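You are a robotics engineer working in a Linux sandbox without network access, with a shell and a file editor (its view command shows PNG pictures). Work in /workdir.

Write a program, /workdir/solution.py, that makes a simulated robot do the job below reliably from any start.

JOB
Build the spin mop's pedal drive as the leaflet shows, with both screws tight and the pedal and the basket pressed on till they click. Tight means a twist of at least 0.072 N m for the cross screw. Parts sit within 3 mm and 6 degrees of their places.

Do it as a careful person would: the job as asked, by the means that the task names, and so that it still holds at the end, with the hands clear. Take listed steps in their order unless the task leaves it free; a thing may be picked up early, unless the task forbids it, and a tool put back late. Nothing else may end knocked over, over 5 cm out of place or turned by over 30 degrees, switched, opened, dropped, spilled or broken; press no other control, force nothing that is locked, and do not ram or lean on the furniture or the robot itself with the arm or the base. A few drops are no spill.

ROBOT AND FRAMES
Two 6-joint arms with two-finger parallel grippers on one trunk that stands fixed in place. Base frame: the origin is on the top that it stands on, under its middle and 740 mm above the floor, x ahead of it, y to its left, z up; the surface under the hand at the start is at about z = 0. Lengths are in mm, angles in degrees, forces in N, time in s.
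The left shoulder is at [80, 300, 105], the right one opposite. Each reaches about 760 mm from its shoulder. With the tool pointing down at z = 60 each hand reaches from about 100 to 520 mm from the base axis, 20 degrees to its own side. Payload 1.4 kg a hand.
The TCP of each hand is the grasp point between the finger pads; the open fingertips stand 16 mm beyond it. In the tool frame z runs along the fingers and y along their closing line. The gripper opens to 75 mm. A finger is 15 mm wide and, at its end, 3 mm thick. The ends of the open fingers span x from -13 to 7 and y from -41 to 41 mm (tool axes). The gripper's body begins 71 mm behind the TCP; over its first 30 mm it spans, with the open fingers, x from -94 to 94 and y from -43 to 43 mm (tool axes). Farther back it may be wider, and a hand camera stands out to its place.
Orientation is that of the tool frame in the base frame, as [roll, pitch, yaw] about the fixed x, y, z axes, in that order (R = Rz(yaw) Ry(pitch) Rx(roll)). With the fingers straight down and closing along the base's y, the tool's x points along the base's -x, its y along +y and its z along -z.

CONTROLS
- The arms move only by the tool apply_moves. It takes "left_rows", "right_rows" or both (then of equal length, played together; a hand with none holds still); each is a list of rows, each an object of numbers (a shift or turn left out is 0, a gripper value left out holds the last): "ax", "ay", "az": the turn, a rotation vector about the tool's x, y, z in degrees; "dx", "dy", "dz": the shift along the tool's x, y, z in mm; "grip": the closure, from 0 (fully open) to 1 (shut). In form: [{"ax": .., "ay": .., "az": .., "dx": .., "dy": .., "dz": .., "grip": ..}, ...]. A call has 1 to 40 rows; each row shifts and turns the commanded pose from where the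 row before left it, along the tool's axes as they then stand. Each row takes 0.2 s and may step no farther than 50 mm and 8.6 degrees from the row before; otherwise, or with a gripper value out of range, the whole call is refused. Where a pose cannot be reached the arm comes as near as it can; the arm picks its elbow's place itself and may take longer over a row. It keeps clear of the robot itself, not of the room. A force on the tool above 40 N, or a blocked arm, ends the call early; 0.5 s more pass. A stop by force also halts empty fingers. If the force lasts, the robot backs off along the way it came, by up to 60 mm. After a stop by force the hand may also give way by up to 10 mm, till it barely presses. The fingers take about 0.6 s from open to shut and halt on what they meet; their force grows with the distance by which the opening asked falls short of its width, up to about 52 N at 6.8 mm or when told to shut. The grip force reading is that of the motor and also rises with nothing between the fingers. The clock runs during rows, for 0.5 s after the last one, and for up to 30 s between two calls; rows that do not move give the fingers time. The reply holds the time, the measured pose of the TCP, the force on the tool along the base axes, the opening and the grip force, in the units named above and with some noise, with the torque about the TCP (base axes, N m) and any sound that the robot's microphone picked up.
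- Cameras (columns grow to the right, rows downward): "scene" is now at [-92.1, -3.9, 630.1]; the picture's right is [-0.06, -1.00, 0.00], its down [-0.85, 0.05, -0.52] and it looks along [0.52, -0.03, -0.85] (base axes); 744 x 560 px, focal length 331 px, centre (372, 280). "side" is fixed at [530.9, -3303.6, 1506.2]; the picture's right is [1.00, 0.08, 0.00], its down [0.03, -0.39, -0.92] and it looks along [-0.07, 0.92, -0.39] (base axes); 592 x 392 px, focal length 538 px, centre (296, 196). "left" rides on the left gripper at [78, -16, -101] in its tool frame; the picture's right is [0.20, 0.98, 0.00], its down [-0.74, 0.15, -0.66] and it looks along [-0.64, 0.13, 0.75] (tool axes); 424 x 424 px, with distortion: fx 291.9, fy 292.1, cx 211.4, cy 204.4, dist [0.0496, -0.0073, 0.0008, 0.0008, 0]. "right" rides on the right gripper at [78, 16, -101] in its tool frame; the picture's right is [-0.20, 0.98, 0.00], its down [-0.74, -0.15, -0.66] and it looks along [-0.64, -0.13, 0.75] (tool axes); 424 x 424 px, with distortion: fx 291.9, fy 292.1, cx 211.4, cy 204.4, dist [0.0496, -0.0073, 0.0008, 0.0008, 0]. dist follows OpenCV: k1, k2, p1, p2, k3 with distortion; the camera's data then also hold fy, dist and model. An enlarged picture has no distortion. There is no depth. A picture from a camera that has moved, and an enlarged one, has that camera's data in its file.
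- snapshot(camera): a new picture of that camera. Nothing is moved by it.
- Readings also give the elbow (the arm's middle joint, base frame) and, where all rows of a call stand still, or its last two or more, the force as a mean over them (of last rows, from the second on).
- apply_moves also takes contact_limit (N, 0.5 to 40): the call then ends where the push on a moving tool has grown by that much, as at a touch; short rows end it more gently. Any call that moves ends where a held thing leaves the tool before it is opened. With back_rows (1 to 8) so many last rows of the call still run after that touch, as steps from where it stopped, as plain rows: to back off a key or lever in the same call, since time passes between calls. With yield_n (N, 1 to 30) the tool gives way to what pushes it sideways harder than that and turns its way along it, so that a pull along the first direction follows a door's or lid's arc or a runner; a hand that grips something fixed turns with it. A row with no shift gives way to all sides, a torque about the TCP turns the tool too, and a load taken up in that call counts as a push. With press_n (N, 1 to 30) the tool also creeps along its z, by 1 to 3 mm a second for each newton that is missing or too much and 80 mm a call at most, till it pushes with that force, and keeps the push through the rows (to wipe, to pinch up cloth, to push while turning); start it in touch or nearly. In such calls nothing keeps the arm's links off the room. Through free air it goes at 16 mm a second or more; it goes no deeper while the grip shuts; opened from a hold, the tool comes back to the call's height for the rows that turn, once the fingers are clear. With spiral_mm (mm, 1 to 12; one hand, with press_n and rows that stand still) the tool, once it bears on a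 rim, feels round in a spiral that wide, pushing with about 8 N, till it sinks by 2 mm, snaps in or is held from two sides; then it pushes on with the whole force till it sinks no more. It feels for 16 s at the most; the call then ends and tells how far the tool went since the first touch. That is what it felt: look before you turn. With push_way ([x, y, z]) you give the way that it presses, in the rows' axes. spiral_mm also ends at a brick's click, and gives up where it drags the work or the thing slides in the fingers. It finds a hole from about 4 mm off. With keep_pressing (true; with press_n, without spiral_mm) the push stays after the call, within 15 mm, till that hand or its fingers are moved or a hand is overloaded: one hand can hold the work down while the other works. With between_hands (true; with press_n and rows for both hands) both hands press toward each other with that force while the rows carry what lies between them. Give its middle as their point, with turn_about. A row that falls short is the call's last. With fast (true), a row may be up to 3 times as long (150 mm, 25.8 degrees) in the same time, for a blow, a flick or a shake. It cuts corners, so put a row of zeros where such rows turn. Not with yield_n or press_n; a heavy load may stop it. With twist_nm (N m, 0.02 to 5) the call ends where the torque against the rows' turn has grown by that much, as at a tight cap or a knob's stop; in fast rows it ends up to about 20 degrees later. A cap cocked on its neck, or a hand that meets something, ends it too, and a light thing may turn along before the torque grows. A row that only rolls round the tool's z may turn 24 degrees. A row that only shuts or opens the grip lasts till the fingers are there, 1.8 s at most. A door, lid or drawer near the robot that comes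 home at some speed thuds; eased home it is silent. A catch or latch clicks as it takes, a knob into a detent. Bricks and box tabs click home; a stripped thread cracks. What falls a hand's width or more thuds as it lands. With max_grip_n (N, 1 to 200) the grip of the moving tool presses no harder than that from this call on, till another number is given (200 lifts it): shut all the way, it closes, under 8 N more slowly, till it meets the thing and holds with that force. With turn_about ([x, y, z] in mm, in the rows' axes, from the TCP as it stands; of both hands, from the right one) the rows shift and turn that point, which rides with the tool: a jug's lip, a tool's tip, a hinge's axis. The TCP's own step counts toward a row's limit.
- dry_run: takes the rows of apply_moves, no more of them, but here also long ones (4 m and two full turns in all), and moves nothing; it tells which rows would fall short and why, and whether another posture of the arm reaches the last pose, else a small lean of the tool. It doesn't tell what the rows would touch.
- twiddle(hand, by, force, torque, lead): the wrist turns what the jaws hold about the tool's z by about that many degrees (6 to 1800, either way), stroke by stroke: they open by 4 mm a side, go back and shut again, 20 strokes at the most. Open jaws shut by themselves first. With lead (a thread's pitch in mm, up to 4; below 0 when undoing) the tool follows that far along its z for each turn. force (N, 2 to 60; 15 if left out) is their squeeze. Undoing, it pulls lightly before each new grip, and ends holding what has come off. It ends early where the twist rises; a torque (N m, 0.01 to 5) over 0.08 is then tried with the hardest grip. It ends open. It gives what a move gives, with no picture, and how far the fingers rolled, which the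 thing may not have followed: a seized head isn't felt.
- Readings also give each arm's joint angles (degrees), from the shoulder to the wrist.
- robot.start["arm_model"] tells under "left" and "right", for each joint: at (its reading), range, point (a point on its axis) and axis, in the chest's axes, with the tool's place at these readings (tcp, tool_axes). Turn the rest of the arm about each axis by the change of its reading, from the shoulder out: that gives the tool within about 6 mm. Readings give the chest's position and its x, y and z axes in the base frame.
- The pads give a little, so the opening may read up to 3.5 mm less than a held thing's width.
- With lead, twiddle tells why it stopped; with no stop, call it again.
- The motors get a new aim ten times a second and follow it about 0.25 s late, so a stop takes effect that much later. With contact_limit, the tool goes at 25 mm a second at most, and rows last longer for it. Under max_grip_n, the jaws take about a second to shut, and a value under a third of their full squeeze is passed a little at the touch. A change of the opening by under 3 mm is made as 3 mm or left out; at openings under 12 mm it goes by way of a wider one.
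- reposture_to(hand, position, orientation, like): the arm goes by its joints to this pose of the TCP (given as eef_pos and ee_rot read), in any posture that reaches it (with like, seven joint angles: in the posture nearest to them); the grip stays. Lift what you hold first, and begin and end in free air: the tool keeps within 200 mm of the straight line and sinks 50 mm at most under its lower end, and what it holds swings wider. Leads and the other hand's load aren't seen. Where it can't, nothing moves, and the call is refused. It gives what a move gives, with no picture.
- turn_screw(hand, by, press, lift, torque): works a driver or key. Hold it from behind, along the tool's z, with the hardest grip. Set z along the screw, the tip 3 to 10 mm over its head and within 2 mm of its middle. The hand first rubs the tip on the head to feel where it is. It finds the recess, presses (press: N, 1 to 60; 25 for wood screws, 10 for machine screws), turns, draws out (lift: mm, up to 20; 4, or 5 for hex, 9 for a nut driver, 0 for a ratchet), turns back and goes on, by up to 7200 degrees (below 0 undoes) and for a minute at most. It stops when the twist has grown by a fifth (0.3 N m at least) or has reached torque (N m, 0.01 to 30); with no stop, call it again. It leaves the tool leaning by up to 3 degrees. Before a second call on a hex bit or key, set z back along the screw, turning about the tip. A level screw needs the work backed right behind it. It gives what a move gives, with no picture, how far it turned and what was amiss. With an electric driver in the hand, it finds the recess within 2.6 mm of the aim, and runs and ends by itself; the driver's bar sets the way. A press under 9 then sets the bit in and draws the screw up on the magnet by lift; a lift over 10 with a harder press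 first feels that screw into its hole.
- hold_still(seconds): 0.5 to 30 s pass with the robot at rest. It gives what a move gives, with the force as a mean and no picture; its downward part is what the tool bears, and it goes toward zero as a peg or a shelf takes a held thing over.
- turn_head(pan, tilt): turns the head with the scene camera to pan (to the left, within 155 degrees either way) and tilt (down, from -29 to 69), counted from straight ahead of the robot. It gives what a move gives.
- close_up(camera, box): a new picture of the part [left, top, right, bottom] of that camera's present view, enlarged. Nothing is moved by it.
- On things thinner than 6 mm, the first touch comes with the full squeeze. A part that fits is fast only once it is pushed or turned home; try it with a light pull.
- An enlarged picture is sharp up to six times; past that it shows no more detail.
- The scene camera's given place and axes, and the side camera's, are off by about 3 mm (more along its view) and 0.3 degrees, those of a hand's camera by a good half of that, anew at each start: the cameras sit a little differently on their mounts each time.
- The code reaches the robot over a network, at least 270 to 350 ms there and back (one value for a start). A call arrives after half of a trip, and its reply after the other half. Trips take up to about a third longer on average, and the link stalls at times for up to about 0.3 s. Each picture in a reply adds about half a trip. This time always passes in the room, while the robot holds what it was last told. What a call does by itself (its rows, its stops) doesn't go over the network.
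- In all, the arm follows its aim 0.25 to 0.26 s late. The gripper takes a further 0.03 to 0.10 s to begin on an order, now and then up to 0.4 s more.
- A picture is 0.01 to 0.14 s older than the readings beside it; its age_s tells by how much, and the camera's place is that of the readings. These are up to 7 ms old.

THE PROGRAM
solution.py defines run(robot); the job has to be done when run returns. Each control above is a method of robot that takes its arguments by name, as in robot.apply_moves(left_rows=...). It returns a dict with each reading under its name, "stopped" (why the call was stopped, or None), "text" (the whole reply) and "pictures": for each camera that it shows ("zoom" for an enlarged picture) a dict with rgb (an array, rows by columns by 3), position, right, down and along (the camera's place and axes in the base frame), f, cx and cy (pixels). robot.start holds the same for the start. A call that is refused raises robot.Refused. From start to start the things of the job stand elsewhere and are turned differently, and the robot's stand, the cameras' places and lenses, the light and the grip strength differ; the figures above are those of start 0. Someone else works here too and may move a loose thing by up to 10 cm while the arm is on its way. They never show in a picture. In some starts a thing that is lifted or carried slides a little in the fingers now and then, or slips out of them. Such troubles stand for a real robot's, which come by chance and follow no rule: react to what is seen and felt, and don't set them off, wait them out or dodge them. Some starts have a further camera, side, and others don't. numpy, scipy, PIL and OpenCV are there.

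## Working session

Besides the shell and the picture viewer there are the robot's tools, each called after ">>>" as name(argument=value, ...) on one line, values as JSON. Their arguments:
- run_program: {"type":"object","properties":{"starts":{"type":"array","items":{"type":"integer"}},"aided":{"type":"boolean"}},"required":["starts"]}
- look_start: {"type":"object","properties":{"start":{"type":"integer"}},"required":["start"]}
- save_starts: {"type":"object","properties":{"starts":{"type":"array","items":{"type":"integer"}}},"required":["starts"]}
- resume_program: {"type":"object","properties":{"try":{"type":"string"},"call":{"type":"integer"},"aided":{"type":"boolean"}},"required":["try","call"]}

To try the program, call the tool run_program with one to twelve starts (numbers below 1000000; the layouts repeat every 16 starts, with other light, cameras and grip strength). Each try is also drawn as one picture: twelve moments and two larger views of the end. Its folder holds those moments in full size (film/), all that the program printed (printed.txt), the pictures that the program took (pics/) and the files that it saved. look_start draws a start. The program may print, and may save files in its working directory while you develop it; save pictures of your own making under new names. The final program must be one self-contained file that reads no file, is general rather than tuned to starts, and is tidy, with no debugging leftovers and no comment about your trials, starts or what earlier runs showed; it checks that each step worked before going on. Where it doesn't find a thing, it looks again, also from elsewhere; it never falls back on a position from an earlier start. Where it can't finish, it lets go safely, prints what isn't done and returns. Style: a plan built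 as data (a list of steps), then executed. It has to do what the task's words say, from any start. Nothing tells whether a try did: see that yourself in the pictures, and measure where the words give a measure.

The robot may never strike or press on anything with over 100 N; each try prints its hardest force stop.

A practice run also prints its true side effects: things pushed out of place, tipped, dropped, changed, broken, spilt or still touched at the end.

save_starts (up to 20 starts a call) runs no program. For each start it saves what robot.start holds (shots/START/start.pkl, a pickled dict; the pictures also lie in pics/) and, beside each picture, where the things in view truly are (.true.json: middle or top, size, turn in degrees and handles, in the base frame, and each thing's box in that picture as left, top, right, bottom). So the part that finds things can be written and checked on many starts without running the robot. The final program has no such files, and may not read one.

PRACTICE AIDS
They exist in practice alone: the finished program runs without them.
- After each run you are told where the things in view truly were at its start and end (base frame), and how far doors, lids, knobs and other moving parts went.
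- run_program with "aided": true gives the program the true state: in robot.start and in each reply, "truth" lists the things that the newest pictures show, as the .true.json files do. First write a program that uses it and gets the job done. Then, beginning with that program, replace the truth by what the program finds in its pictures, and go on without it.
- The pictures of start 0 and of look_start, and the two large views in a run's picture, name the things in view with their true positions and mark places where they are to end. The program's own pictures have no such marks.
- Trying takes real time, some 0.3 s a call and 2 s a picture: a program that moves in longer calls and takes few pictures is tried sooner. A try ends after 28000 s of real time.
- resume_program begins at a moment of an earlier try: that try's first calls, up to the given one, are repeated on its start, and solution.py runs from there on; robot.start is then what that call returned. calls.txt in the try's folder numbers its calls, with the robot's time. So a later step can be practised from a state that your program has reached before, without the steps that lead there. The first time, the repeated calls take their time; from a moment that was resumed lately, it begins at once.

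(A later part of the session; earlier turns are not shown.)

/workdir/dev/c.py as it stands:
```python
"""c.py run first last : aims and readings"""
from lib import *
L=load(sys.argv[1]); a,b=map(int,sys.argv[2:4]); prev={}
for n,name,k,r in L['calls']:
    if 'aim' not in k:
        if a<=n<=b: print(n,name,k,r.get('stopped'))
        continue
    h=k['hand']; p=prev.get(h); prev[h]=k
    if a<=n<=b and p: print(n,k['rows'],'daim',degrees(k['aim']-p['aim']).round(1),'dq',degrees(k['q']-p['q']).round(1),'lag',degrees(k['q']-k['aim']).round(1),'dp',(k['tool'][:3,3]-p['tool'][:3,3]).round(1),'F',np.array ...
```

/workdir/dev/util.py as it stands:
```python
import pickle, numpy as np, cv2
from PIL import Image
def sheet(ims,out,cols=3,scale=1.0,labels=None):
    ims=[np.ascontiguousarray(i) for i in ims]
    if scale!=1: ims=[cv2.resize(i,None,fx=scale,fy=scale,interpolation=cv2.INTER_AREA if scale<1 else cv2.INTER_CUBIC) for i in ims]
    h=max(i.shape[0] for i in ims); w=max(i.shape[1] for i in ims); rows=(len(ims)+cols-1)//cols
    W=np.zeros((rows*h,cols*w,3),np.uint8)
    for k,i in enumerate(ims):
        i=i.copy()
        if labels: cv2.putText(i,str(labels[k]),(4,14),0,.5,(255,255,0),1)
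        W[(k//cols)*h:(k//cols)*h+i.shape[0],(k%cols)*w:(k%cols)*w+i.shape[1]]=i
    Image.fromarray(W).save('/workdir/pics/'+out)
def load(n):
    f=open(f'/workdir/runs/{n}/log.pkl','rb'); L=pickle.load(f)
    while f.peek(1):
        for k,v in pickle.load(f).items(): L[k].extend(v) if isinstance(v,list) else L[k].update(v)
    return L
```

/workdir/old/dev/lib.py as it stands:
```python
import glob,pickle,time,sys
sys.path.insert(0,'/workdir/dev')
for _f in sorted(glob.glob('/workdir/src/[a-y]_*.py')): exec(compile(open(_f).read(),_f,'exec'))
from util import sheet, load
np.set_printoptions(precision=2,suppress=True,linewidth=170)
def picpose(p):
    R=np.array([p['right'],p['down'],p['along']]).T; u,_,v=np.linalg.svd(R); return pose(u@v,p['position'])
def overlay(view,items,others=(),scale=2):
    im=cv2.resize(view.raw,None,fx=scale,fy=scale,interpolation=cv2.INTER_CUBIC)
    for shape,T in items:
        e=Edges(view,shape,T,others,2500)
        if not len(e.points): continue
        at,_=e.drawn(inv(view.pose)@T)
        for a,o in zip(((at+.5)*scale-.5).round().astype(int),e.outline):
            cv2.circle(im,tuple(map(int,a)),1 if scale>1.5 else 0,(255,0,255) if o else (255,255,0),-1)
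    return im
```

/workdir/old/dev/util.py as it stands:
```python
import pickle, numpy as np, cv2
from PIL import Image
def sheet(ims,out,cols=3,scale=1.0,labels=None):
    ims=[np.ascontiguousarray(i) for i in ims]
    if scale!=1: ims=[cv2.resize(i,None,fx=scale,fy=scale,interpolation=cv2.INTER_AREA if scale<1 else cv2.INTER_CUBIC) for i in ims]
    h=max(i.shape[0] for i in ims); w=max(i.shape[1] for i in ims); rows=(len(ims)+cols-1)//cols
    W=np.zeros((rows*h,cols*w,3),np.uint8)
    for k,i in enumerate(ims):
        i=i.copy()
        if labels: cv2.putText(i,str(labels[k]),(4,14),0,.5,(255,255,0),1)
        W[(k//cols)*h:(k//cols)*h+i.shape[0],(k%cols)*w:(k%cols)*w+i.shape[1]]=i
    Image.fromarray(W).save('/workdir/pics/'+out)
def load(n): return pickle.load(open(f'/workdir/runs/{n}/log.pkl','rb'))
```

```bash
cd /workdir && cat src/a_base.py dev/hook.py dev/m16.py dev/m3.py dev/build.py dev/sub.py
```

```text
"""Builds the spin mop's pedal drive with two arms, a head camera and two hand cameras.

Things are found by fitting their edges in the pictures. The same fits calibrate the arms as the work goes on.
Lengths are in mm and angles in radians, unless a name or a comment says otherwise.
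"""
from contextlib import suppress
from dataclasses import dataclass, field, replace
from functools import cached_property
from itertools import count, islice, product

import cv2
import numpy as np
from numpy import cos, degrees, pi, radians, sin
from numpy.linalg import norm
from scipy.ndimage import gaussian_filter1d
from scipy.spatial.transform import Rotation


class Trouble(Exception):
    """Something did not work out; the text says what."""


# ---------------------------------------------------------------- poses

X, Y, UP = np.eye(3)


def turn(axis, angle):
    """Rotation matrices about x, y or z (0, 1, 2), for one angle or an array of them."""
    R = np.zeros(np.shape(angle) + (3, 3))
    i, j = (axis + 1) % 3, (axis + 2) % 3
    R[..., axis, axis] = 1
    R[..., i, i] = R[..., j, j] = cos(angle)
    R[..., j, i], R[..., i, j] = sin(angle), -sin(angle)
    return R


def pose(rot=np.eye(3), at=(0, 0, 0)):
    T = np.zeros(np.broadcast_shapes(np.shape(rot)[:-2], np.shape(at)[:-1]) + (4, 4))
    T[..., :3, :3], T[..., :3, 3], T[..., 3, 3] = rot, at, 1
    return T


def shift(x=0.0, y=0.0, z=0.0):
    return pose(at=np.stack(np.broadcast_arrays(x, y, z), -1))


def spin(angle, axis=2):
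    return pose(turn(axis, angle))


def flat(x, y, yaw):
    return shift(x, y) @ spin(yaw)


def raised(T, height):
    return shift(z=height) @ T


def inv(T):
    back = T[..., :3, :3].swapaxes(-1, -2)
    return pose(back, -(back @ T[..., :3, 3:])[..., 0])


def carry(T, points):
    points = np.asarray(points, float)
    return points @ T[..., :3, :3].swapaxes(-1, -2) + (T[..., None, :3, 3] if points.ndim > 1 else T[..., :3, 3])


def unit(v):
    return v / (norm(v, axis=-1, keepdims=True) + 1e-12)


def wrap(angle, period=2 * pi):
    return (angle + period / 2) % period - period / 2


def yaw_of(T):
    return np.arctan2(T[..., 1, 0] - T[..., 0, 1], T[..., 0, 0] + T[..., 1, 1])


def lean_of(T):
    return np.arccos(np.clip(T[..., 2, 2], -1, 1))


def levelled(T):
    return flat(T[0, 3], T[1, 3], yaw_of(T))


def from_twist(x):
    """The pose for a shift x[:3] and a rotation vector x[3:]."""
    return pose(cv2.Rodrigues(np.array(x[3:6], float))[0], x[:3])


def to_twist(T):
    return np.concatenate([T[..., :3, 3], Rotation.from_matrix(T[..., :3, :3]).as_rotvec()], -1)


def blend(A, B, share):
    return A @ from_twist(to_twist(inv(A) @ B) * share)


def adjoint(T):
    """Turns a twist in the frame T into the same twist in the frame that T is given in."""
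    R = T[:3, :3]
    return np.block([[R, np.cross(T[:3, 3], R.T).T], [np.zeros((3, 3)), R]])


def doubt(shifts, turns):
    """Standard deviations of a twist, from mm and degrees."""
    return np.r_[np.broadcast_to(shifts, 3), radians(np.broadcast_to(turns, 3))]


# ---------------------------------------------------------------- DEV HOOK
import pickle as _pk, time as _time, base64 as _b64, zlib as _zl, traceback as _tb
np.set_printoptions(precision=2, suppress=True, linewidth=200)
class _Dev:
    n = 0; t = 0; fits = []; calls = []; states = {}; log = None; truth = []; pics = {}; reads = {}; last = None; cap = 1e9; wall = 1e9; t0 = _time.time()
class _Cap(BaseException): pass
def say(*a):
    if _Dev.log is None: _Dev.log = open('log.txt', 'w')
    print(f'[{_Dev.n} {_Dev.t:.0f}s]', *a, file=_Dev.log, flush=True)
class _Spy:
    def __init__(s, robot): s._r, s.start, s.Refused = robot, robot.start, robot.Refused
    def __getattr__(s, name):
        def call(**k):
            if _Dev.t > _Dev.cap or _time.time() - _Dev.t0 > 60 * _Dev.wall: raise _Cap()
            if len(_Dev.pics) > 20: _save()
            r = getattr(s._r, name)(**k); _Dev.n += 1; _Dev.t = r.get('t', _Dev.t)
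            if name != 'close_up':
                _Dev.calls.append((_Dev.n, name, {a: b for a, b in k.items() if 'rows' not in a}, {a: b for a, b in r.items() if a not in ('pictures', 'truth')}))
                odd = {a: b for a, b in r.items() if b and a not in ('t', 'text', 'pictures', 'truth', 'stops so far') and not a.startswith(('left_', 'right_', 'chest', 'head')) and 'allow a turn' not in a}
                if odd: say('  reply', name, odd)
            else:
                r['pictures']['zoom']['n'] = _Dev.n; _Dev.pics[_Dev.n] = cv2.imencode('.jpg', r['pictures']['zoom']['rgb'], [cv2.IMWRITE_JPEG_QUALITY, 93, cv2.IMWRITE_JPEG_SAMPLING_FACTOR, cv2.IMWRITE_JPEG_SAMPLING_FACTOR_444])[1]
                if 'truth' in r: _Dev.truth.append((_Dev.n, r['truth'])); _Dev.last = r['truth']
                _Dev.reads[_Dev.n] = dict({a: b for a, b in r.items() if a not in ('pictures', 'truth')}, cam={a: b for a, b in r['pictures']['zoom'].items() if a != 'rgb'})
            return r
        return call
_view_init = View.__init__
def _vi(self, picture, *a, **k):
    _view_init(self, picture, *a, **k); self.n = picture.get('n', -1)
View.__init__ = _vi
_fitted = Bench.fitted
def _f(self, view, thing, starts, reach, spread, *a, **k):
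    f = _fitted(self, view, thing, starts, reach, spread, *a, **k)
    if view.size[0] < 800:
        arm = self.arms.get(view.camera)
        _Dev.fits.append(dict(n=view.n, name=thing.name, cam=view.camera, f=view.f, centre=view.centre, pose=view.pose, white=view.white, covers=[c.astype(np.float32) for c in view.covers],
            starts=np.array(starts), reach=reach, spread=spread, found=f.pose, merit=(f.outline, f.edges, f.share), held=isinstance(thing.parent, Arm),
            axes=thing.parent.pose[:3, :3] if thing.parent else np.eye(3), others=[(t.name, t.pose) for t in self.known(thing)], hand=arm and (arm.width, arm.pose)))
        c = thing.kind.shape.centre; d = carry(f.pose, c) - carry(starts[0], c); r = degrees(Rotation.from_matrix(f.pose[:3, :3] @ starts[0][:3, :3].T).as_rotvec())
        if isinstance(thing.parent, Arm): d, r = d @ thing.parent.pose[:3, :3], r @ thing.parent.pose[:3, :3]
        if view.camera != 'scene' or f.merit > .55: say(f'  fit {view.camera} {thing.name}{" (held)" if isinstance(thing.parent, Arm) else ""} {f.outline:.2f}/{f.edges:.2f} sh{f.share:.2f} d', d.round(1), 'r', r.round(1))
    return f
Bench.fitted = _f
_send = Arm.send
def _s(self, aims, *a, **k):
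    ok = _send(self, aims, *a, **k); _Dev.calls and _Dev.calls[-1][2].update(hand=self.hand, aim=aims[-1], q=self.q, rows=len(aims), tool=self.pose); return ok
Arm.send = _s
def _dump(b, label):
    key = lambda p: None if p is None else ('arm', p.hand) if isinstance(p, Arm) else ('thing', p.name)
    plain = lambda o, *skip: {k: v for k, v in vars(o).items() if k not in skip}
    _Dev.states[label] = _pk.dumps(dict(n=_Dev.n, model=plain(b.model, 'sightings'), sightings=[vars(s) for s in b.model.sightings], clutter=np.packbits(b.clutter.taken),
        arms={h: dict(plain(a, 'robot', 'model', 'load', 'reply', 'grasp', 'pressed'), load=a.load and a.load.name, grasp=a.grasp and (a.grasp.width,a.grasp.centre,a.grasp.force)) for h, a in b.arms.items()},
        things={k: dict(plain(t, 'kind', 'parent'), parent=key(t.parent), lie=t.kind.lie) for k, t in b.things.items()},
        lenses={k: dict(f=v.f, cx=v.centre[0] + .5, cy=v.centre[1] + .5, size=v.size, white=v.white) for k, v in b.lenses.items()},
        rest=plain(b, 'robot', 'model', 'clutter', 'arms', 'things', 'lenses', 'plan')))
    say('=== STATE', label, 'wall', round((_time.time() - _Dev.t0) / 60, 1))
def _restore(cls, robot, blob):
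    S = _pk.loads(blob); b = cls.__new__(cls); b.robot = robot; _Dev.n = S['n']
    b.model = Calibration.__new__(Calibration); vars(b.model).update(S['model']); b.model.sightings = [Sighting(**s) for s in S['sightings']]
    b.clutter = Clutter(); b.clutter.taken = np.unpackbits(S['clutter'])[:b.clutter.taken.size].reshape(Clutter.SIZE) > 0
    b.clutter.apart = cv2.distanceTransform((~b.clutter.taken).astype(np.uint8), cv2.DIST_L2, 5).clip(0, 250) * Clutter.CELL
    b.lenses = {k: View(dict(v, rgb=np.zeros((*v['size'][::-1], 3), np.uint8)), np.eye(4), v['white']) for k, v in S['lenses'].items()}
    table = kinds(); b.things = {k: Thing(k, table[k.rstrip(' 12')]) for k in S['things']}; b.arms = {}
    for h, a in S['arms'].items():
        arm = b.arms[h] = Arm(robot, h, b.model); vars(arm).update(a); arm.load = b.things.get(a['load']); arm.grasp = a.get('grasp') and Grasp((a['grasp']+(None,))[1], 0, a['grasp'][0], ())
    for k, t in S['things'].items():
        vars(b.things[k]).update(t); b.things[k].kind.lie = t.get('lie', b.things[k].kind.lie); p = t['parent']; b.things[k].parent = p and (b.arms if p[0] == 'arm' else b.things)[p[1]]
    vars(b).update(S['rest']); b.plan = PLAN; return b
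def _save():
    _pk.dump(dict(fits=_Dev.fits, calls=_Dev.calls, states=_Dev.states, truth=_Dev.truth, pics=_Dev.pics, reads=_Dev.reads), open('log.pkl', 'ab'))
    for k in ('fits', 'calls', 'states', 'truth', 'pics', 'reads'): getattr(_Dev, k).clear()
def _guard(f):
    def run(robot):
        t0 = _time.process_time()
        try: f(_Spy(robot))
        except _Cap: say('TIME CAP'); print('TIME CAP')
        except Exception: say(_tb.format_exc()); print(_tb.format_exc().strip().split(chr(10))[-1])
        say('cpu', _time.process_time() - t0, 'rss', __import__('resource').getrusage(0).ru_maxrss >> 10); _save()
    return run
def rel(b,step):
    x=b.offset(step); return np.r_[x[:3],degrees(x[3:])].round(1)
def tru(b,cam,screw):
    if not _Dev.last: return ''
    T=_Dev.last; c=[t for t in T if t['name']=='gear cover']; s=[t for t in T if t['name'].startswith('cross screw') and 'driver' not in t['name'] and norm(np.array(t['centre'][:2])-screw.middle[:2])<30]
    return (s and c and round((s[0]['yaw']-c[0]['yaw'])%360)),c and c[0]['yaw'],s and s[0]['centre']

def run(robot):
    n=16+_STARTS.get(tuple(map(float,robot.start['pictures']['scene']['position'])),100); say('start',n); _Dev.cap=950; _Dev.wall=55
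    b=Worker(robot,PLAN); b.get_ready(); b.ATTEMPTS=3
    steps=[0,1,4,6,14,15] if n in (21,22,25,26) else [0,4,5,2] if n==27 else [1,2,6] if n==24 else [0,1,2,6,7,9,11,13] if n==20 else [0,6,7,9,11,13]
    if n in (22,26):
        push=Arm.push; Arm.push=lambda s,*a: None if s.load else push(s,*a)
    drops={'spindle','white gear','spring'} if n==27 else {'bar','spring','cover'} if n==24 else set()
    bring=Builder.bring; pick=Handler.pick
    def drop(arm):
        drops.remove(arm.load.name); arm.set_fingers(arm.grasp.width+14); raise Trouble('dropped on purpose')
    def bring2(s,step):
        arm=bring(s,step)
        if step.part in drops:
            arm.line(pose(at=s.things['housing'].pose[:3,:3]@[24,-12,0])@arm.pose); drop(arm)
        return arm
    def pick2(s,thing,hold):
        pick(s,thing,hold); arm=hold.arm
        if thing.name in drops and thing.name=='spindle':
            arm.line(max((raised(arm.pose,25)@spin(radians(a),k) for a in (50,-50) for k in (0,1)),key=lambda T:-lean_of(T@pose(DOWN))-10*(leeway(arm.joints_for(T))<0.05))); drop(arm)
        if thing.name in drops and thing.name=='spring' and n==24:
            sp,room=s.free_spots(thing,1); d=sp[:,:3,3]-thing.middle; k=np.argmin(norm(d,axis=1)-2*np.minimum(room,50)); arm.line(shift(*d[k,:2])@arm.pose); drop(arm)
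    Builder.bring=bring2; Handler.pick=pick2
    for k in steps:
        step=PLAN[k]
        if step.mate=='yellow gear' or k==2 and 1 not in steps: step=replace(step,mate=None)
        _dump(b,f'{k} {step.part}')
        try: b.perform(step)
        except Trouble as t:
            print('GAVE UP at',k,t); say('GAVE UP',t); b.wind_up()
            if k in (6,7): break
    _dump(b,'end'); print('END'); b.wind_up()
def rel(b,step):
    x=b.offset(step); return np.r_[x[:3],degrees(x[3:])].round(1)
def tru(b,cam,screw):
    if not _Dev.last: return ''
    T=_Dev.last; c=[t for t in T if t['name']=='gear cover']; s=[t for t in T if t['name'].startswith('cross screw') and 'driver' not in t['name'] and norm(np.array(t['centre'][:2])-screw.middle[:2])<30]
    return (s and c and round((s[0]['yaw']-c[0]['yaw'])%360)),c and c[0]['yaw'],s and s[0]['centre']
def run(robot):
    first=0
    if _BLOB: b=_restore(Worker,robot,_BLOB); first=int(_LABEL.split()[0]) if _LABEL[0].isdigit() else _FIRST
    else: b=Worker(robot,PLAN); b.get_ready()
    b.ATTEMPTS=_ATTEMPTS
    try:
        for k,step in list(enumerate(PLAN))[first:]:
            if k in _SKIP: continue
            _dump(b,f'{k} {step.part}')
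            b.perform(step)
        _dump(b,'end'); print('ALL DONE')
    except Trouble as t: print('GAVE UP at',k,t); say('GAVE UP',t)
    b.wind_up()
_ATTEMPTS=3; _SKIP=(); _FIRST=0
"""build.py [dev main file] [try state-label]   (no args: the final program)"""
import sys,glob,pickle,base64,zlib
src='\n\n'.join(open(f).read().strip('\n')+'\n' for f in sorted(glob.glob('/workdir/src/[a-z]_*.py')))
if len(sys.argv)>1:
    src+='\n\n'+open('/workdir/dev/hook.py').read()+'\n_BLOB = None\n'
    src+='_STARTS = '+repr({tuple(map(float,pickle.load(open(f,'rb'))['pictures']['scene']['position'])):int(f.split('/')[-2]) for f in glob.glob('/workdir/shots/*/start.pkl')})+'\n'
    if len(sys.argv)>2:
        sys.path.insert(0,'/workdir/dev'); import util; blob=util.load(sys.argv[2])['states'][sys.argv[3]]
        src+=f"_LABEL = {sys.argv[3]!r}\n_BLOB = _zl.decompress(_b64.b64decode({base64.b64encode(zlib.compress(blob))!r}))\n"
        print('resume at call',pickle.loads(blob)['n'])
    src+=open('/workdir/dev/'+sys.argv[1]).read()+'\nrun = _guard(run)\n'
compile(src,'solution.py','exec'); open('/workdir/solution.py','w').write(src)
def sub(p,*pairs):
    p='/workdir/'+(p if '/' in p else 'src/'+p); s=open(p).read()
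    for a,b in zip(pairs[::2],pairs[1::2]):
        assert a in s,(p,a); s=s.replace(a,b)
    open(p,'w').write(s)

def between(p,a,b,new):
    p='/workdir/'+(p if '/' in p else 'src/'+p); s=open(p).read(); i=s.index(a); j=s.index(b,i) if b else len(s); open(p,'w').write(s[:i]+new+s[j:])
```

```bash
cd /workdir && sed -n 120,223p src/d_parts.py; cat dev/t56.py; ls tries 2>/dev/null | tail -30; ls
```

```text
ANY_WAY, EITHER_WAY, ACROSS = tuple(range(0, 360, 15)), (0, 180), (90, 270)


@dataclass(eq=False)
class Grasp:
    """Where a thing is pinched, in its own frame; how far below that the fingertips may go; its width there; the turns
    of the closing line from its y, the tilts about that line and the leans about its y; the force; and the turns about
    its z through which it is to be swung at its goal. The angles are in degrees."""
    centre: tuple
    depth: float
    width: float
    yaws: tuple
    tilts: tuple = (0, 8, -8, 16, -16, 24, -24, 32, -32, -40, -47)
    leans: tuple = (0,)
    force: float = 30
    swings: tuple = (0,)

    @cached_property
    def poses(self):
        """The tool's poses in the thing's frame."""
        lean, yaw, tilt = radians(list(product(self.leans, self.yaws, self.tilts))).T
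        depth = (self.depth - 5 * np.abs(sin(tilt))) / cos(tilt)
        return pose(turn(1, lean) @ turn(2, yaw) @ turn(1, tilt) @ DOWN, self.centre) @ shift(-PAD_X, 0, depth - TIP)


class HeadGrasp(Grasp):
    """A lying screw's head, pinched by the very ends of the fingers. Its tilts are to the sides."""

    @cached_property
    def poses(self):
        lean, yaw, tilt = radians(list(product(self.leans, self.yaws, self.tilts))).T
        skew, slant = wrap(yaw, pi), np.clip((lean + SCREW_LYING) / 0.35, -1, 1)
        turned = turn(1, -SCREW_LYING) @ turn(2, skew) @ turn(0, tilt) @ turn(1, lean + SCREW_LYING) @ turn(2, yaw - skew) @ DOWN
        return pose(turned, self.centre) @ shift(slant * cos(yaw) - 1.5, 0, 3.2 - 0.3 * np.abs(slant) - 6 * np.abs(tilt) - TIP)


@dataclass
class Kind:
    """A thing's shape, the turn after which it looks the same, the rough solids that the hands keep clear of,
    its grasps (all but the first only serve to move it about the table), how it lies on the table, into how many
    turns that look nearly alike its period falls, the merit that a fit must have for it to count as found, how
    costly a hold may be before it is rather laid down on the way, and by how many degrees it may lean after a fall."""
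    shape: Shape
    period: float
    blocks: list
    grasps: list = ()
    lie: np.ndarray = field(default_factory=lambda: np.eye(4))
    twins: int = 1
    least: float = 0.72
    patience: float = 9.0
    leans: tuple = (0, 18, 38)

    def resting(self, T):
        """The pose near T in which it lies on the table."""
        return levelled(T @ inv(self.lie)) @ self.lie

    @cached_property
    def hull(self):
        """Points all over the rough solids."""
        return np.concatenate([np.r_[s.corners, (s.corners + np.roll(s.corners, 1, 0)) / 2] for s in self.blocks])

    @cached_property
    def footprint(self):
        """Points all over the ground that it takes as it lies."""
        corners = carry(self.lie, self.hull)
        grid = np.mgrid[-120:121:12.0, -120:121:12.0, 0:1].reshape(3, -1).T
        under = carry(inv(self.lie), grid)
        below = np.any([solid.hides(under, np.tile(self.lie[2, :3], (len(under), 1))) for solid in self.blocks], axis=0)
        return np.r_[under[below], self.hull[cv2.convexHull(corners[:, :2].astype(np.float32), returnPoints=False)[:, 0]]]


def kinds():
    housing, cover, rest, block = housing_shape(), cover_shape(), rest_shape(), block_shape()
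    handle = Grasp((0, 0, 163), 11.5, 32.2, EITHER_WAY, leans=(-85.6,), force=200)
    head = HeadGrasp((0, 0, 15.5), 0, 9.2, EITHER_WAY, (0,), (-38, -42, -46, -54, -63, -72, -80), force=45)
    return {
        "housing": Kind(housing, 2 * pi, housing.solids[:11] + [post(6, 35.1, *at) for at in POSTS]
                        + [post(2.7, 31.5, x, AXLE_Y) for x in PINS.values()],
                        [Grasp((PINS["yellow gear"], AXLE_Y, 21), 7, 5.4, ANY_WAY, force=52)]),
        "cover": Kind(cover, 2 * pi, cover.solids[:2] + [post(14, 37, PINS["spindle"], AXLE_Y)],
                      [Grasp((-4, 2, 30.5), 4.2, 15, EITHER_WAY, force=40), Grasp((PINS["spindle"], AXLE_Y, 32), 5.7, 28, ANY_WAY, force=52)]),
        "basket": Kind(basket_shape(), pi / 2, [cone(0, 0, 50, 65, 0, 62, 8, edged=False)],
                       [Grasp((0, 0, 18), 6, 15.4, EITHER_WAY + ACROSS, (-8, -14, -20, -26), force=52)]),
        "white gear": Kind(white_shape(), pi / 14, [post(37.4, 20), post(8.1, 29)], [Grasp((0, 0, 25), 3.8, 16.2, ANY_WAY)]),
        "yellow gear": Kind(yellow_shape(), pi, [post(29.9, 10), post(14.9, 21.1), post(8.1, 29)],
                            [Grasp((0, 0, 25.5), 3.4, 16.2, ANY_WAY)], twins=11),
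        "spindle": Kind(spindle_shape(), pi / 2, [post(17.3, 10), post(6.4, 64)], [Grasp((0, 0, 39), 8, 12.8, ANY_WAY)],
                        twins=3, leans=(0, 25, 80, 103)),
        "bar": Kind(bar_shape(), 2 * pi, [slab(-8.5, 8.2, -57, 57, 9.6), post(5, 18.3, *PEG)], [Grasp((-0.13, -15, 7), 2.7, 16.7, ACROSS)]),
        "pedal": Kind(pedal_shape(), pi, [slab(-25, 25, -16, 16, 16)],
                      [Grasp((0, 0, 11.5), 7.5, 31.8, EITHER_WAY, force=52), Grasp((0, 0, 11.5), 7.5, 50, ACROSS)]),
        "rest": Kind(rest, pi, rest.solids),
        "block": Kind(block, pi, block.solids),
        "screwdriver": Kind(driver_shape(), 2 * pi, [slab(-15, 15, -17, 17, 205, 102), slab(-3, 3, -5, 5, 102)],
                            [replace(handle, yaws=(0,), swings=(52, 26, 0, -26, -52)), handle], shift(-102, 0, 3) @ spin(radians(85.6), 1), least=0.58),
        "spring": Kind(spring_shape(), pi, [slab(-6, 6, -14.5, 14.5, 6, -6)],
                       [Grasp((0, 0, 0), 2.6, 11.7, ACROSS, force=15), Grasp((0, 0, 1.5), 3.5, 29, EITHER_WAY, force=8)],
                       shift(z=5.85), patience=40),
        "screw": Kind(screw_shape(), 2 * pi, [post(4.6, SCREW_LENGTH)],
                      [head, replace(head, yaws=(0, 25, -25, 180, 205, 155), tilts=(0, 12, -12), leans=tuple(range(-120, -39, 10)))],
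                      shift(z=3.6) @ spin(SCREW_LYING, 1) @ shift(z=-9)),
        "leaflet": Kind(leaflet_shape(), 2 * pi, [Solid(rect(-215, 215, -99, 97), rect(-215, 215, 38, 97), 0, 270, edged=False),
                                                  slab(-2000, 2000, 105, 500, 2000)]),
    }
from lib import *
def near(hand,q):
    fr=chain(foot_of(hand),q); B=gripper_balls(hand,19); c,r=arm_balls(fr); P=np.r_[carry(fr[-1],B[:,:3]),c[4:]]; R=np.r_[B[:,3],r[4:]]; out=[]
    for nm,d in (('mast',np.hypot(P[:,0]+.2*P[:,2],P[:,1])-R),('trunk',np.where(P[:,2]-R<165,np.hypot(P[:,0],P[:,1])-R,999)),('base',np.where(P[:,2]-R<165,np.hypot(P[:,0]-60,P[:,1]-300*SIDES[hand])-R,999))):
        k=np.argmin(d); out.append(f'{nm} {d[k]:.0f} {P[k].round()}')
    return ' | '.join(out)
for f in sorted(glob.glob('/workdir/runs/04[23]*/log.pkl')):
    run=f.split('/')[-2]; L=load(run); last=None; best={}
    for n,name,k,r in L['calls']:
        if 'q' not in k: continue
        h=k['hand']; z=r.get(h+" joints allow a turn about the tool's z of")
        if ("robot's body" in r['text'] or z==[0,0]) and (last is None or norm(k['q']-last)>.1):
            last=k['q']; print(run,n,h,'STOP' if "robot's body" in r['text'] else 'zero',degrees(k['q']).round(),near(h,k['q']))
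dev
k0.py
mont.py
old
pics
runs
shots
solution.py
src
src_041
src_042
src_043
start0
```

```bash
cd /workdir && ls runs | tail -14; cat dev/lg.sh; grep -n "STATE\|TROUBLE\|cover" runs/043*_0*/log.txt 2>/dev/null | cut -c1-170 | sed -n 1,90p
```

```text
042_start26
042_start27
043_start0
043_start1
043_start10
043_start11
043_start14
043_start2
043_start3
043_start4
043_start5
043_start6
043_start8
043_start9
#!/bin/bash
# lg.sh run from to [all]: log lines between call numbers
awk -F'[][]' -v a=${2:-0} -v b=${3:-99999} '/^\[/{split($2,x," "); n=x[1]} n>=a && n<=b' /workdir/runs/$1/log.txt | { if [ -z "$4" ]; then grep -v "  fit "; else cat; fi; } | grep -v '^  File\|^    \|^$' | sed -E 's/([0-9]\.[0-9]{2})[0-9]+/\1/g; s/  +/ /g' | cut -c1-200
```

```bash
cd /workdir && grep -n "STATE\|TROUBLE" runs/043_start0/log.txt | cut -c1-170 | head -20; dev/lg.sh 043_start0 150 260 all | head -90
```

```text
154:[174 247s] === STATE 0 housing wall 8.2
164:[200 289s] === STATE 6 cover wall 9.2
182:[243 366s] === STATE 7 screw 1 wall 11.3
221:[316 481s] TROUBLE the screw 1 is not seen in its place
231:[331 500s] TROUBLE the screw 1 is not where it was seen
285:[392 568s] TROUBLE the screw 1 is not where it was seen
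287:[396 578s] === STATE end wall 17.3
[153 229s] fit right basket 1.00/0.87 sh0.70 d [-1.2 -0.8 -0.8] r [-0.1 0.1 -0.9]
[154 229s] fit right spindle 0.99/0.89 sh1.00 d [ 0.6 -0.9 -1.1] r [0.1 0.1 0.1]
[154 229s] fit right screw 2 0.22/0.23 sh1.00 d [-2.7 3.7 -0.3] r [ 0. 0. -89.6]
[159 236s] fit left cover 1.00/0.97 sh0.37 d [-0.3 -0.7 -0.5] r [-0.1 0.1 -0.1]
[160 236s] fit left white gear 0.93/0.83 sh1.00 d [-0.1 -0.3 0.1] r [-0. 0.3 0. ]
[161 236s] fit left rest 0.79/0.76 sh1.00 d [ 2.2 -1.1 -3.2] r [-0.1 -0.4 0.4]
[161 236s] fit left rest 0.79/0.76 sh1.00 d [ 0.6 -0.2 -0.6] r [-0.1 -0.3 0.1]
[161 236s] fit left rest 0.79/0.76 sh1.00 d [ 2.2 -1.1 -3.2] r [-0.1 -0.4 0.4]
[161 236s] fit left screw 2 0.00/0.00 sh0.00 d [0. 0. 0.] r [0. 0. 0.]
[161 236s] fit left screw 2 0.88/0.71 sh1.00 d [ 3.2 -3.7 0.2] r [ 0.4 -0. 129. ]
[162 236s] fit left screw 2 0.44/0.39 sh1.00 d [ 0.8 -0.6 -0.2] r [ 1.2 0.9 -0.1]
[162 236s] fit left screw 2 0.84/0.73 sh1.00 d [ 3.3 -3.3 -0.7] r [ 0.3 -0. 119.6]
[163 236s] fit left screw 2 0.37/0.29 sh1.00 d [-7. 2.6 0.2] r [ 0.1 0. -4.2]
[163 236s] fit left screw 2 0.75/0.68 sh1.00 d [ 1.7 -2.4 -0.1] r [ 0.4 -0.1 133. ]
[164 236s] fit left screw 2 0.40/0.37 sh1.00 d [ 0.4 0.4 -0.2] r [ 0.5 0.5 -3.8]
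[169 247s] fit right housing 0.80/0.90 sh0.68 d [-0.8 -0.4 -1.2] r [0.1 0.3 0.2]
[170 247s] fit right yellow gear 0.96/0.84 sh0.66 d [-0.5 -1. -0.3] r [-0. 0.2 0.1]
[171 247s] fit right spindle 0.96/0.85 sh0.76 d [ 0.5 -0.9 -0.6] r [0.1 0.1 0.1]
[172 247s] fit right pedal 0.96/0.82 sh1.00 d [ 0. -1.2 0.2] r [-0.5 -0.5 0.4]
[173 247s] fit right block 0.98/0.71 sh1.00 d [-0.4 -0.4 0.6] r [0.1 0.4 0.1]
[173 247s] fit right screw 2 0.73/0.68 sh0.95 d [ 0.6 -6.5 0.1] r [ -0. 0. 108.6]
[174 247s] fit right screw 2 0.90/0.88 sh0.70 d [-1.8 0.4 -0.2] r [ -0.1 0.8 120. ]
[174 247s] === STATE 0 housing wall 8.2
[174 247s] sites 216 stay inf best [67.17 67.89 68.02] [405.2 -25.45] -60.00 [np.float64(2.6), np.float64(3.6), np.float64(1.3), np.float64(1.5), np.float64(1.3), np.float64(3.0), np.float64(9.2), np.
[177 256s] fit right housing 0.96/0.93 sh0.84 d [-0.4 -0.4 0.3] r [ 0.2 -0. 0.1]
[179 259s] fit right housing 0.95/0.92 sh0.73 d [-0. 0.4 -0.2] r [ 0.2 -0. -0.1]
[180 262s] settled after 1
[185 268s] pick short -0.89 miss [-0.78 0.31 0.79]
[186 270s] closed 4.9
[188 272s] fit right housing (held) 0.94/0.92 sh0.71 d [-0.1 -0.3 -0.1] r [-0. -0.2 -0.1]
[190 275s] fit right housing (held) 0.92/0.92 sh0.71 d [-0. 0.1 -0.2] r [-0. 0.1 0.1]
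[200 289s] fit right housing 0.95/0.94 sh0.77 d [-0. 0.5 -0. ] r [0.3 0.1 0.1]
[200 289s] === STATE 6 cover wall 9.2
[200 289s] cover direct 3.10 relay inf
[204 298s] fit left cover 1.00/0.93 sh0.57 d [ 0.2 -0.1 -0.2] r [ 0.1 -0.2 -0. ]
[206 301s] fit left cover 0.99/0.93 sh0.57 d [ 0.3 0.2 -0.3] r [0.2 0.5 0.2]
[208 306s] settled after 2
[213 313s] pick short 0.30 miss [-0.78 0.28 -0.16]
[214 314s] closed 15.1
[216 316s] fit left cover (held) 1.00/0.89 sh0.48 d [0.4 0.6 0. ] r [-0.4 0.2 0. ]
[218 325s] fit left cover (held) 0.92/0.90 sh0.49 d [ 0.2 0.1 -0.2] r [ 0.2 -0. -0.1]
[219 325s] fit left housing 0.89/0.94 sh0.38 d [ 0.2 -0.6 -1.8] r [ 0.2 -0. 0.1]
[220 329s] cover left tilt 15.86 q [-43. 42. -45. -14. -7. -14.]
[225 340s] settled after 4
[225 340s] lined up 33 [ 0.8 0.5 40.5 0.1 -0.5 -0. ]
[229 346s] sunk 27.0 [-2.1 -0.7 25.2 -0.5 1.5 -0.1] [ 1.2 -0.8 1.2]
[236 357s] sunk -3 [ 0.6 0.6 0.3 -0.2 0.6 -0. ] [-7.8 6.7 0.8]
[243 366s] fit left cover 0.94/0.92 sh0.89 d [ 0.5 -0.1 1. ] r [-0. -0.1 -0.3]
[243 366s] fit left housing 0.98/0.90 sh0.25 d [-0.1 -0.1 -0.4] r [-0.2 -0.3 0.1]
[243 366s] cover 0.92 0.93 13.13 0.14 [ 0.05 0.14 13.15 -0.2 0.33 -0.13]
[243 366s] === STATE 7 screw 1 wall 11.3
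[243 366s] screw 1 direct 18.51 relay 16.12
[247 375s] fit right screw 1 0.94/0.87 sh1.00 d [ 1.5 -0.7 -0.1] r [-2.2 1. -0.7]
[249 377s] fit right screw 1 0.77/0.77 sh1.00 d [-0.3 0.3 -1.6] r [-1.4 0.8 -0.4]
[249 377s] fit right screw 1 0.75/0.76 sh1.00 d [ 0. -0. -0.] r [-1. 0.2 0.2]
[249 377s] fit right screw 1 0.77/0.77 sh1.00 d [-0.3 0.3 -1.6] r [-1.4 0.8 -0.4]
[249 377s] settled after 0
[258 390s] pick short -2.75 miss [ 1.13 -1.08 2.77]
[259 392s] closed 7.8
```

```bash
cd /workdir && dev/lg.sh 043_start0 285 335 all | head -60; cat dev/t47.py; python dev/t47.py 043_start0 'gear cover' | head -20
```

```text
[288 439s] pick short -2.00 miss [ 0.07 -0.22 1.68]
[289 440s] closed 7.8
[291 442s] fit left screw 1 (held) 0.58/0.56 sh0.73 d [ 0.7 0.2 -0.7] r [-0.6 -1.1 1.6]
[292 442s] fit left screw 1 (held) 0.67/0.65 sh0.78 d [ 1.1 0.2 -1.7] r [-8.1 -5.8 -1.7]
[294 448s] fit left screw 1 (held) 0.66/0.64 sh0.80 d [ 0.1 0. -0.3] r [-0.5 0.5 -2.8]
[295 448s] fit left cover 0.94/0.92 sh0.83 d [ 0.2 -0.3 -1.1] r [-0. -0.1 0.1]
[295 448s] screw 1 left tilt 56.13 q [-34. -4. 45. -99. -5. 3.]
[297 451s] fit left cover 0.92/0.95 sh0.94 d [-0.2 0.1 0.4] r [-0. -0. -0.1]
[299 456s] settled after 2
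[299 456s] lined up 9.2 [ 1. -0.7 15.2 0.3 -0.8 0.3]
[302 460s] sunk 5.19 [-0.8 0.4 4.7 0.5 0.8 0.6] [-0.4 1.1 0.6]
[307 466s] fit left cover 0.55/0.46 sh0.87 d [-4. -1.4 -2.4] r [ 2.5 1.7 -2.1]
[307 466s] fit left cover 0.52/0.45 sh0.78 d [-1. -1.2 0.2] r [ 0.2 -0.3 -1. ]
[307 466s] fit left cover 0.67/0.69 sh0.75 d [-18.3 -32.8 3. ] r [ 0.5 0.1 -14.1]
[308 466s] fit left screw 1 0.23/0.21 sh0.77 d [ 5.4 -2.8 4.8] r [0.3 3.5 0.3]
[311 473s] fit left cover 0.50/0.47 sh0.84 d [10.7 1.9 -1.7] r [-0.5 1.8 -3.4]
[311 473s] fit left cover 0.51/0.47 sh0.83 d [ 0.1 -0.1 -0.2] r [-0.2 0.6 -0. ]
[311 473s] fit left cover 0.93/0.96 sh0.83 d [ 15.6 -21.8 -1.2] r [-0. -0. -3.4]
[312 473s] fit left screw 1 0.21/0.19 sh0.78 d [-0.3 5.5 -2.9] r [5.2 0.1 1.9]
[315 481s] fit left cover 1.00/0.97 sh0.39 d [-1.2 -0.2 0.1] r [-0.4 -0.1 -0.1]
[316 481s] fit left screw 1 0.24/0.19 sh0.81 d [-0. -0. 0.1] r [-3.2 -3.1 -0.6]
[316 481s] TROUBLE the screw 1 is not seen in its place
[318 484s] fit left cover 1.00/0.95 sh0.39 d [-0. -0. -0.] r [-0.1 -0.1 -0. ]
[319 484s] fit left screw 1 0.27/0.17 sh0.83 d [-1.3 -0.2 1.5] r [-3.5 -4.9 0.8]
[322 489s] fit left cover 1.00/0.93 sh0.30 d [-1.2 0.1 -0.1] r [ 0.2 -0.2 0. ]
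[323 489s] fit left screw 1 0.24/0.21 sh0.80 d [-2.2 -0. 0.3] r [ 0.5 -1.5 -0.7]
[326 494s] fit left cover 0.96/0.97 sh0.37 d [1.4 0.4 0.4] r [-0. 0.5 0. ]
[327 494s] fit left screw 1 0.32/0.41 sh0.70 d [-1.6 1.2 -7. ] r [5.4 5.9 0.7]
[327 494s] screw 1 direct 3.93 relay inf
[330 500s] fit left cover 0.92/0.94 sh0.49 d [-0.2 -0.4 -0.5] r [-0.1 -0.2 0. ]
[331 500s] fit left screw 1 0.20/0.19 sh0.86 d [ 6.2 -4.9 0.5] r [ 0.8 -5.1 3.9]
[331 500s] TROUBLE the screw 1 is not where it was seen
from lib import *
L=load(sys.argv[1]); last={}
for n,T in L['truth']:
    for t in T:
        if any(k in t['name'] for k in sys.argv[2:]):
            v=np.r_[t['centre'],t['yaw']]
            if t['name'] not in last or np.abs(v-last[t['name']]).max()>2: print(n,t['name'],v); last[t['name']]=v
5 gear cover [410. 322.  19. 103.]
216 gear cover [410. 322.  41. 103.]
218 gear cover [401.  96. 107. -60.]
243 gear cover [404. -26.  32. -60.]
307 gear cover [401. -81.  32. -78.]
```

```bash
cd /workdir && python dev/t47.py 043_start0 'cross screw' | grep -v driver | head -20; grep -h "" runs/043_start0/printed.txt | tail -12; sed -n 295,310p runs/043_start0/calls.txt | cut -c1-200
```

```text
5 cross screw [ 181. -196.    3.  -71.]
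8 cross screw [ 256. -410.    3.  105.]
9 cross screw [ 181. -196.    3.  -71.]
16 cross screw [ 256. -410.    3.  105.]
17 cross screw [ 181. -196.    3.  -71.]
18 cross screw [ 256. -410.    3.  105.]
19 cross screw [ 181. -196.    3.  -71.]
32 cross screw [ 256. -410.    3.  105.]
33 cross screw [ 181. -196.    3.  -71.]
41 cross screw [ 256. -410.    3.  105.]
42 cross screw [ 181. -196.    3.  -71.]
48 cross screw [ 256. -410.    3.  105.]
49 cross screw [ 181. -196.    3.  -71.]
57 cross screw [ 256. -410.    3.  105.]
58 cross screw [ 181. -196.    3.  -71.]
60 cross screw [ 256. -410.    3.  105.]
61 cross screw [ 181. -196.    3.  -71.]
62 cross screw [ 256. -410.    3.  105.]
63 cross screw [ 181. -196.    3.  -71.]
63 cross screw [ 256. -410.    3.  105.]
Trying to stand screw 1 in its hole: the screw 1 is not seen in its place.
Trying to stand screw 1 in its hole: the screw 1 is not where it was seen.
Trying to stand screw 1 in its hole: the screw 1 is not where it was seen.
GAVE UP at 7 3 attempts have failed
END
295 449.0 s close_up
296 451.0 s apply_moves
297 451.3 s close_up
298 453.8 s apply_moves
299 456.0 s apply_moves
300 457.4 s apply_moves
301 458.8 s apply_moves
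302 460.2 s apply_moves
303 461.2 s apply_moves
304 462.4 s apply_moves
305 463.8 s apply_moves
306 466.2 s apply_moves
307 466.5 s close_up
308 467.5 s close_up
309 468.7 s reposture_to
310 473.1 s apply_moves
```

```bash
cd /workdir && cat > dev/t59.py <<'E'
from lib import *
L=load(sys.argv[1]); a,b=int(sys.argv[2]),int(sys.argv[3])
for n,T in L['truth']:
    if a<=n<=b: print(n,[(t['name'],t['centre'],t['yaw']) for t in T if any(k in t['name'] for k in sys.argv[4:]) and 'driver' not in t['name']])
E
python dev/t59.py 043_start0 293 332 'cross screw' 'gear cover' 2>&1 | cut -c1-220; python dev/c.py 043_start0 296 307 | cut -c1-220; ls runs/043_start0 runs/043_start0/film | head -40
```

```text
294 [('gear cover', [404.0, -26.0, 32.0], -60.0), ('cross screw', [396.0, 56.0, 68.0], 128.0)]
295 [('gear cover', [404.0, -26.0, 32.0], -60.0), ('cross screw', [396.0, 56.0, 68.0], 128.0)]
297 [('gear cover', [404.0, -26.0, 32.0], -60.0), ('cross screw', [397.0, 53.0, 53.0], 127.0)]
307 [('gear cover', [401.0, -81.0, 32.0], -78.0), ('cross screw', [491.0, 52.0, 9.0], -155.0)]
308 [('gear cover', [401.0, -81.0, 32.0], -78.0), ('cross screw', [491.0, 52.0, 9.0], -155.0)]
311 [('gear cover', [401.0, -81.0, 32.0], -78.0), ('cross screw', [491.0, 52.0, 9.0], -155.0)]
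312 [('gear cover', [401.0, -81.0, 32.0], -78.0), ('cross screw', [491.0, 52.0, 9.0], -155.0)]
315 [('gear cover', [401.0, -81.0, 32.0], -78.0), ('cross screw', [491.0, 52.0, 9.0], -155.0)]
316 [('gear cover', [401.0, -81.0, 32.0], -78.0), ('cross screw', [491.0, 52.0, 9.0], -155.0)]
318 [('gear cover', [401.0, -81.0, 32.0], -78.0), ('cross screw', [491.0, 52.0, 9.0], -155.0)]
319 [('gear cover', [401.0, -81.0, 32.0], -78.0), ('cross screw', [491.0, 52.0, 9.0], -155.0)]
322 [('gear cover', [401.0, -81.0, 32.0], -78.0), ('cross screw', [491.0, 52.0, 9.0], -155.0)]
323 [('gear cover', [401.0, -81.0, 32.0], -78.0), ('cross screw', [491.0, 52.0, 9.0], -155.0)]
326 [('gear cover', [401.0, -81.0, 32.0], -78.0), ('cross screw', [491.0, 52.0, 9.0], -155.0)]
327 [('gear cover', [401.0, -81.0, 32.0], -78.0), ('cross screw', [491.0, 52.0, 9.0], -155.0)]
330 [('gear cover', [401.0, -81.0, 32.0], -78.0), ('cross screw', [491.0, 52.0, 9.0], -155.0)]
331 [('gear cover', [401.0, -81.0, 32.0], -78.0), ('cross screw', [491.0, 52.0, 9.0], -155.0)]
296 4 daim [-1.6  2.4  4.1 -7.8  1.5 -2. ] dq [-1.3  2.1  3.4 -7.1  1.4 -1.6] lag [ 0.2 -0.4 -0.7  0.9 -0.1  0.4] dp [  1.   -2.9 -14.4] F [1. 0. 2.] w 7.8
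298 7 daim [ 0.2 -0.6 -0.7  0.5  0.6  0.4] dq [ 0.1 -0.   0.1 -0.2  0.6  0.1] lag [ 0.   0.2  0.   0.1 -0.1  0.1] dp [1.3 1.1 0.3] F [ 0. -0. -1.] w 7.8
299 7 daim [ 0.   0.   0.  -0.1 -0.   0.1] dq [ 0.1 -0.   0.1 -0.  -0.5 -0. ] lag [ 0.1  0.2  0.1  0.2 -0.5 -0. ] dp [-0.9 -0.8 -0.2] F [ 1. -1. -0.] w 7.8
300 3 daim [ 0.1  1.2  0.1 -0.1 -0.3 -0. ] dq [-0.1  0.3  0.  -0.   0.4  0.1] lag [-0.1 -0.7 -0.   0.2  0.1  0.1] dp [ 0.4  0.8 -1.9] F [-1.  2.  1.] w 7.8
301 3 daim [ 0.   0.8 -0.   0.  -0.2 -0.1] dq [ 0.2  1.1 -0.  -0.  -0.1 -0.1] lag [ 0.1 -0.5 -0.1  0.2  0.2  0.1] dp [-0.8 -0.2 -6.8] F [-2.  1.  2.] w 7.8
302 3 daim [-0.1  0.2  0.   0.   0.1  0. ] dq [-0.2  0.1  0.   0.1  0.   0. ] lag [-0.1 -0.6 -0.   0.3  0.1  0.1] dp [-0.2  0.8 -1.5] F [-0.  1.  1.] w 7.8
303 1 daim [-0.  -0.8  0.  -0.   0.1  0.1] dq [-0.1 -0.1  0.  -0.1  0.2  0. ] lag [-0.1  0.2 -0.   0.3  0.2  0.1] dp [-0.  -0.   0.2] F [ 1. -0.  0.] w 7.8
304 1 daim [0. 0. 0. 0. 0. 0.] dq [ 0.3  0.  -0.1 -0.3 -0.1 -0.1] lag [ 0.2  0.2 -0.1 -0.   0.1 -0.1] dp [ 0.7 -0.8  1. ] F [-0. -1.  0.] w 12.8
305 3 daim [ 0.  -2.4  0.   0.   0.   0. ] dq [-0.2 -2.1 -0.   0.5  0.2  0.1] lag [ 0.   0.5 -0.1  0.5  0.3  0. ] dp [ 0.5  0.5 12.2] F [ 2. -1. -2.] w 12.8
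306 8 daim [ 0.8 -8.8  3.4  6.1 -0.4 -0.5] dq [ 0.3 -8.6  2.7  5.3 -0.3 -0.1] lag [-0.4  0.8 -0.7 -0.3  0.4  0.4] dp [-20.7  14.5  19.2] F [ 2. -2. -0.] w 12.8
runs/043_start0:
calls.txt
film
film.png
log.pkl
log.txt
pics
printed.txt
solution.py

runs/043_start0/film:
00_0s.png
01_24s.png
02_48s.png
03_86s.png
04_115s.png
05_151s.png
06_192s.png
07_238s.png
08_294s.png
09_390s.png
10_482s.png
11_578s.png
```

```bash
cd /workdir && python dev/v.py 043_start0 297 307 311 315 && echo ok
```

```text
ok
```

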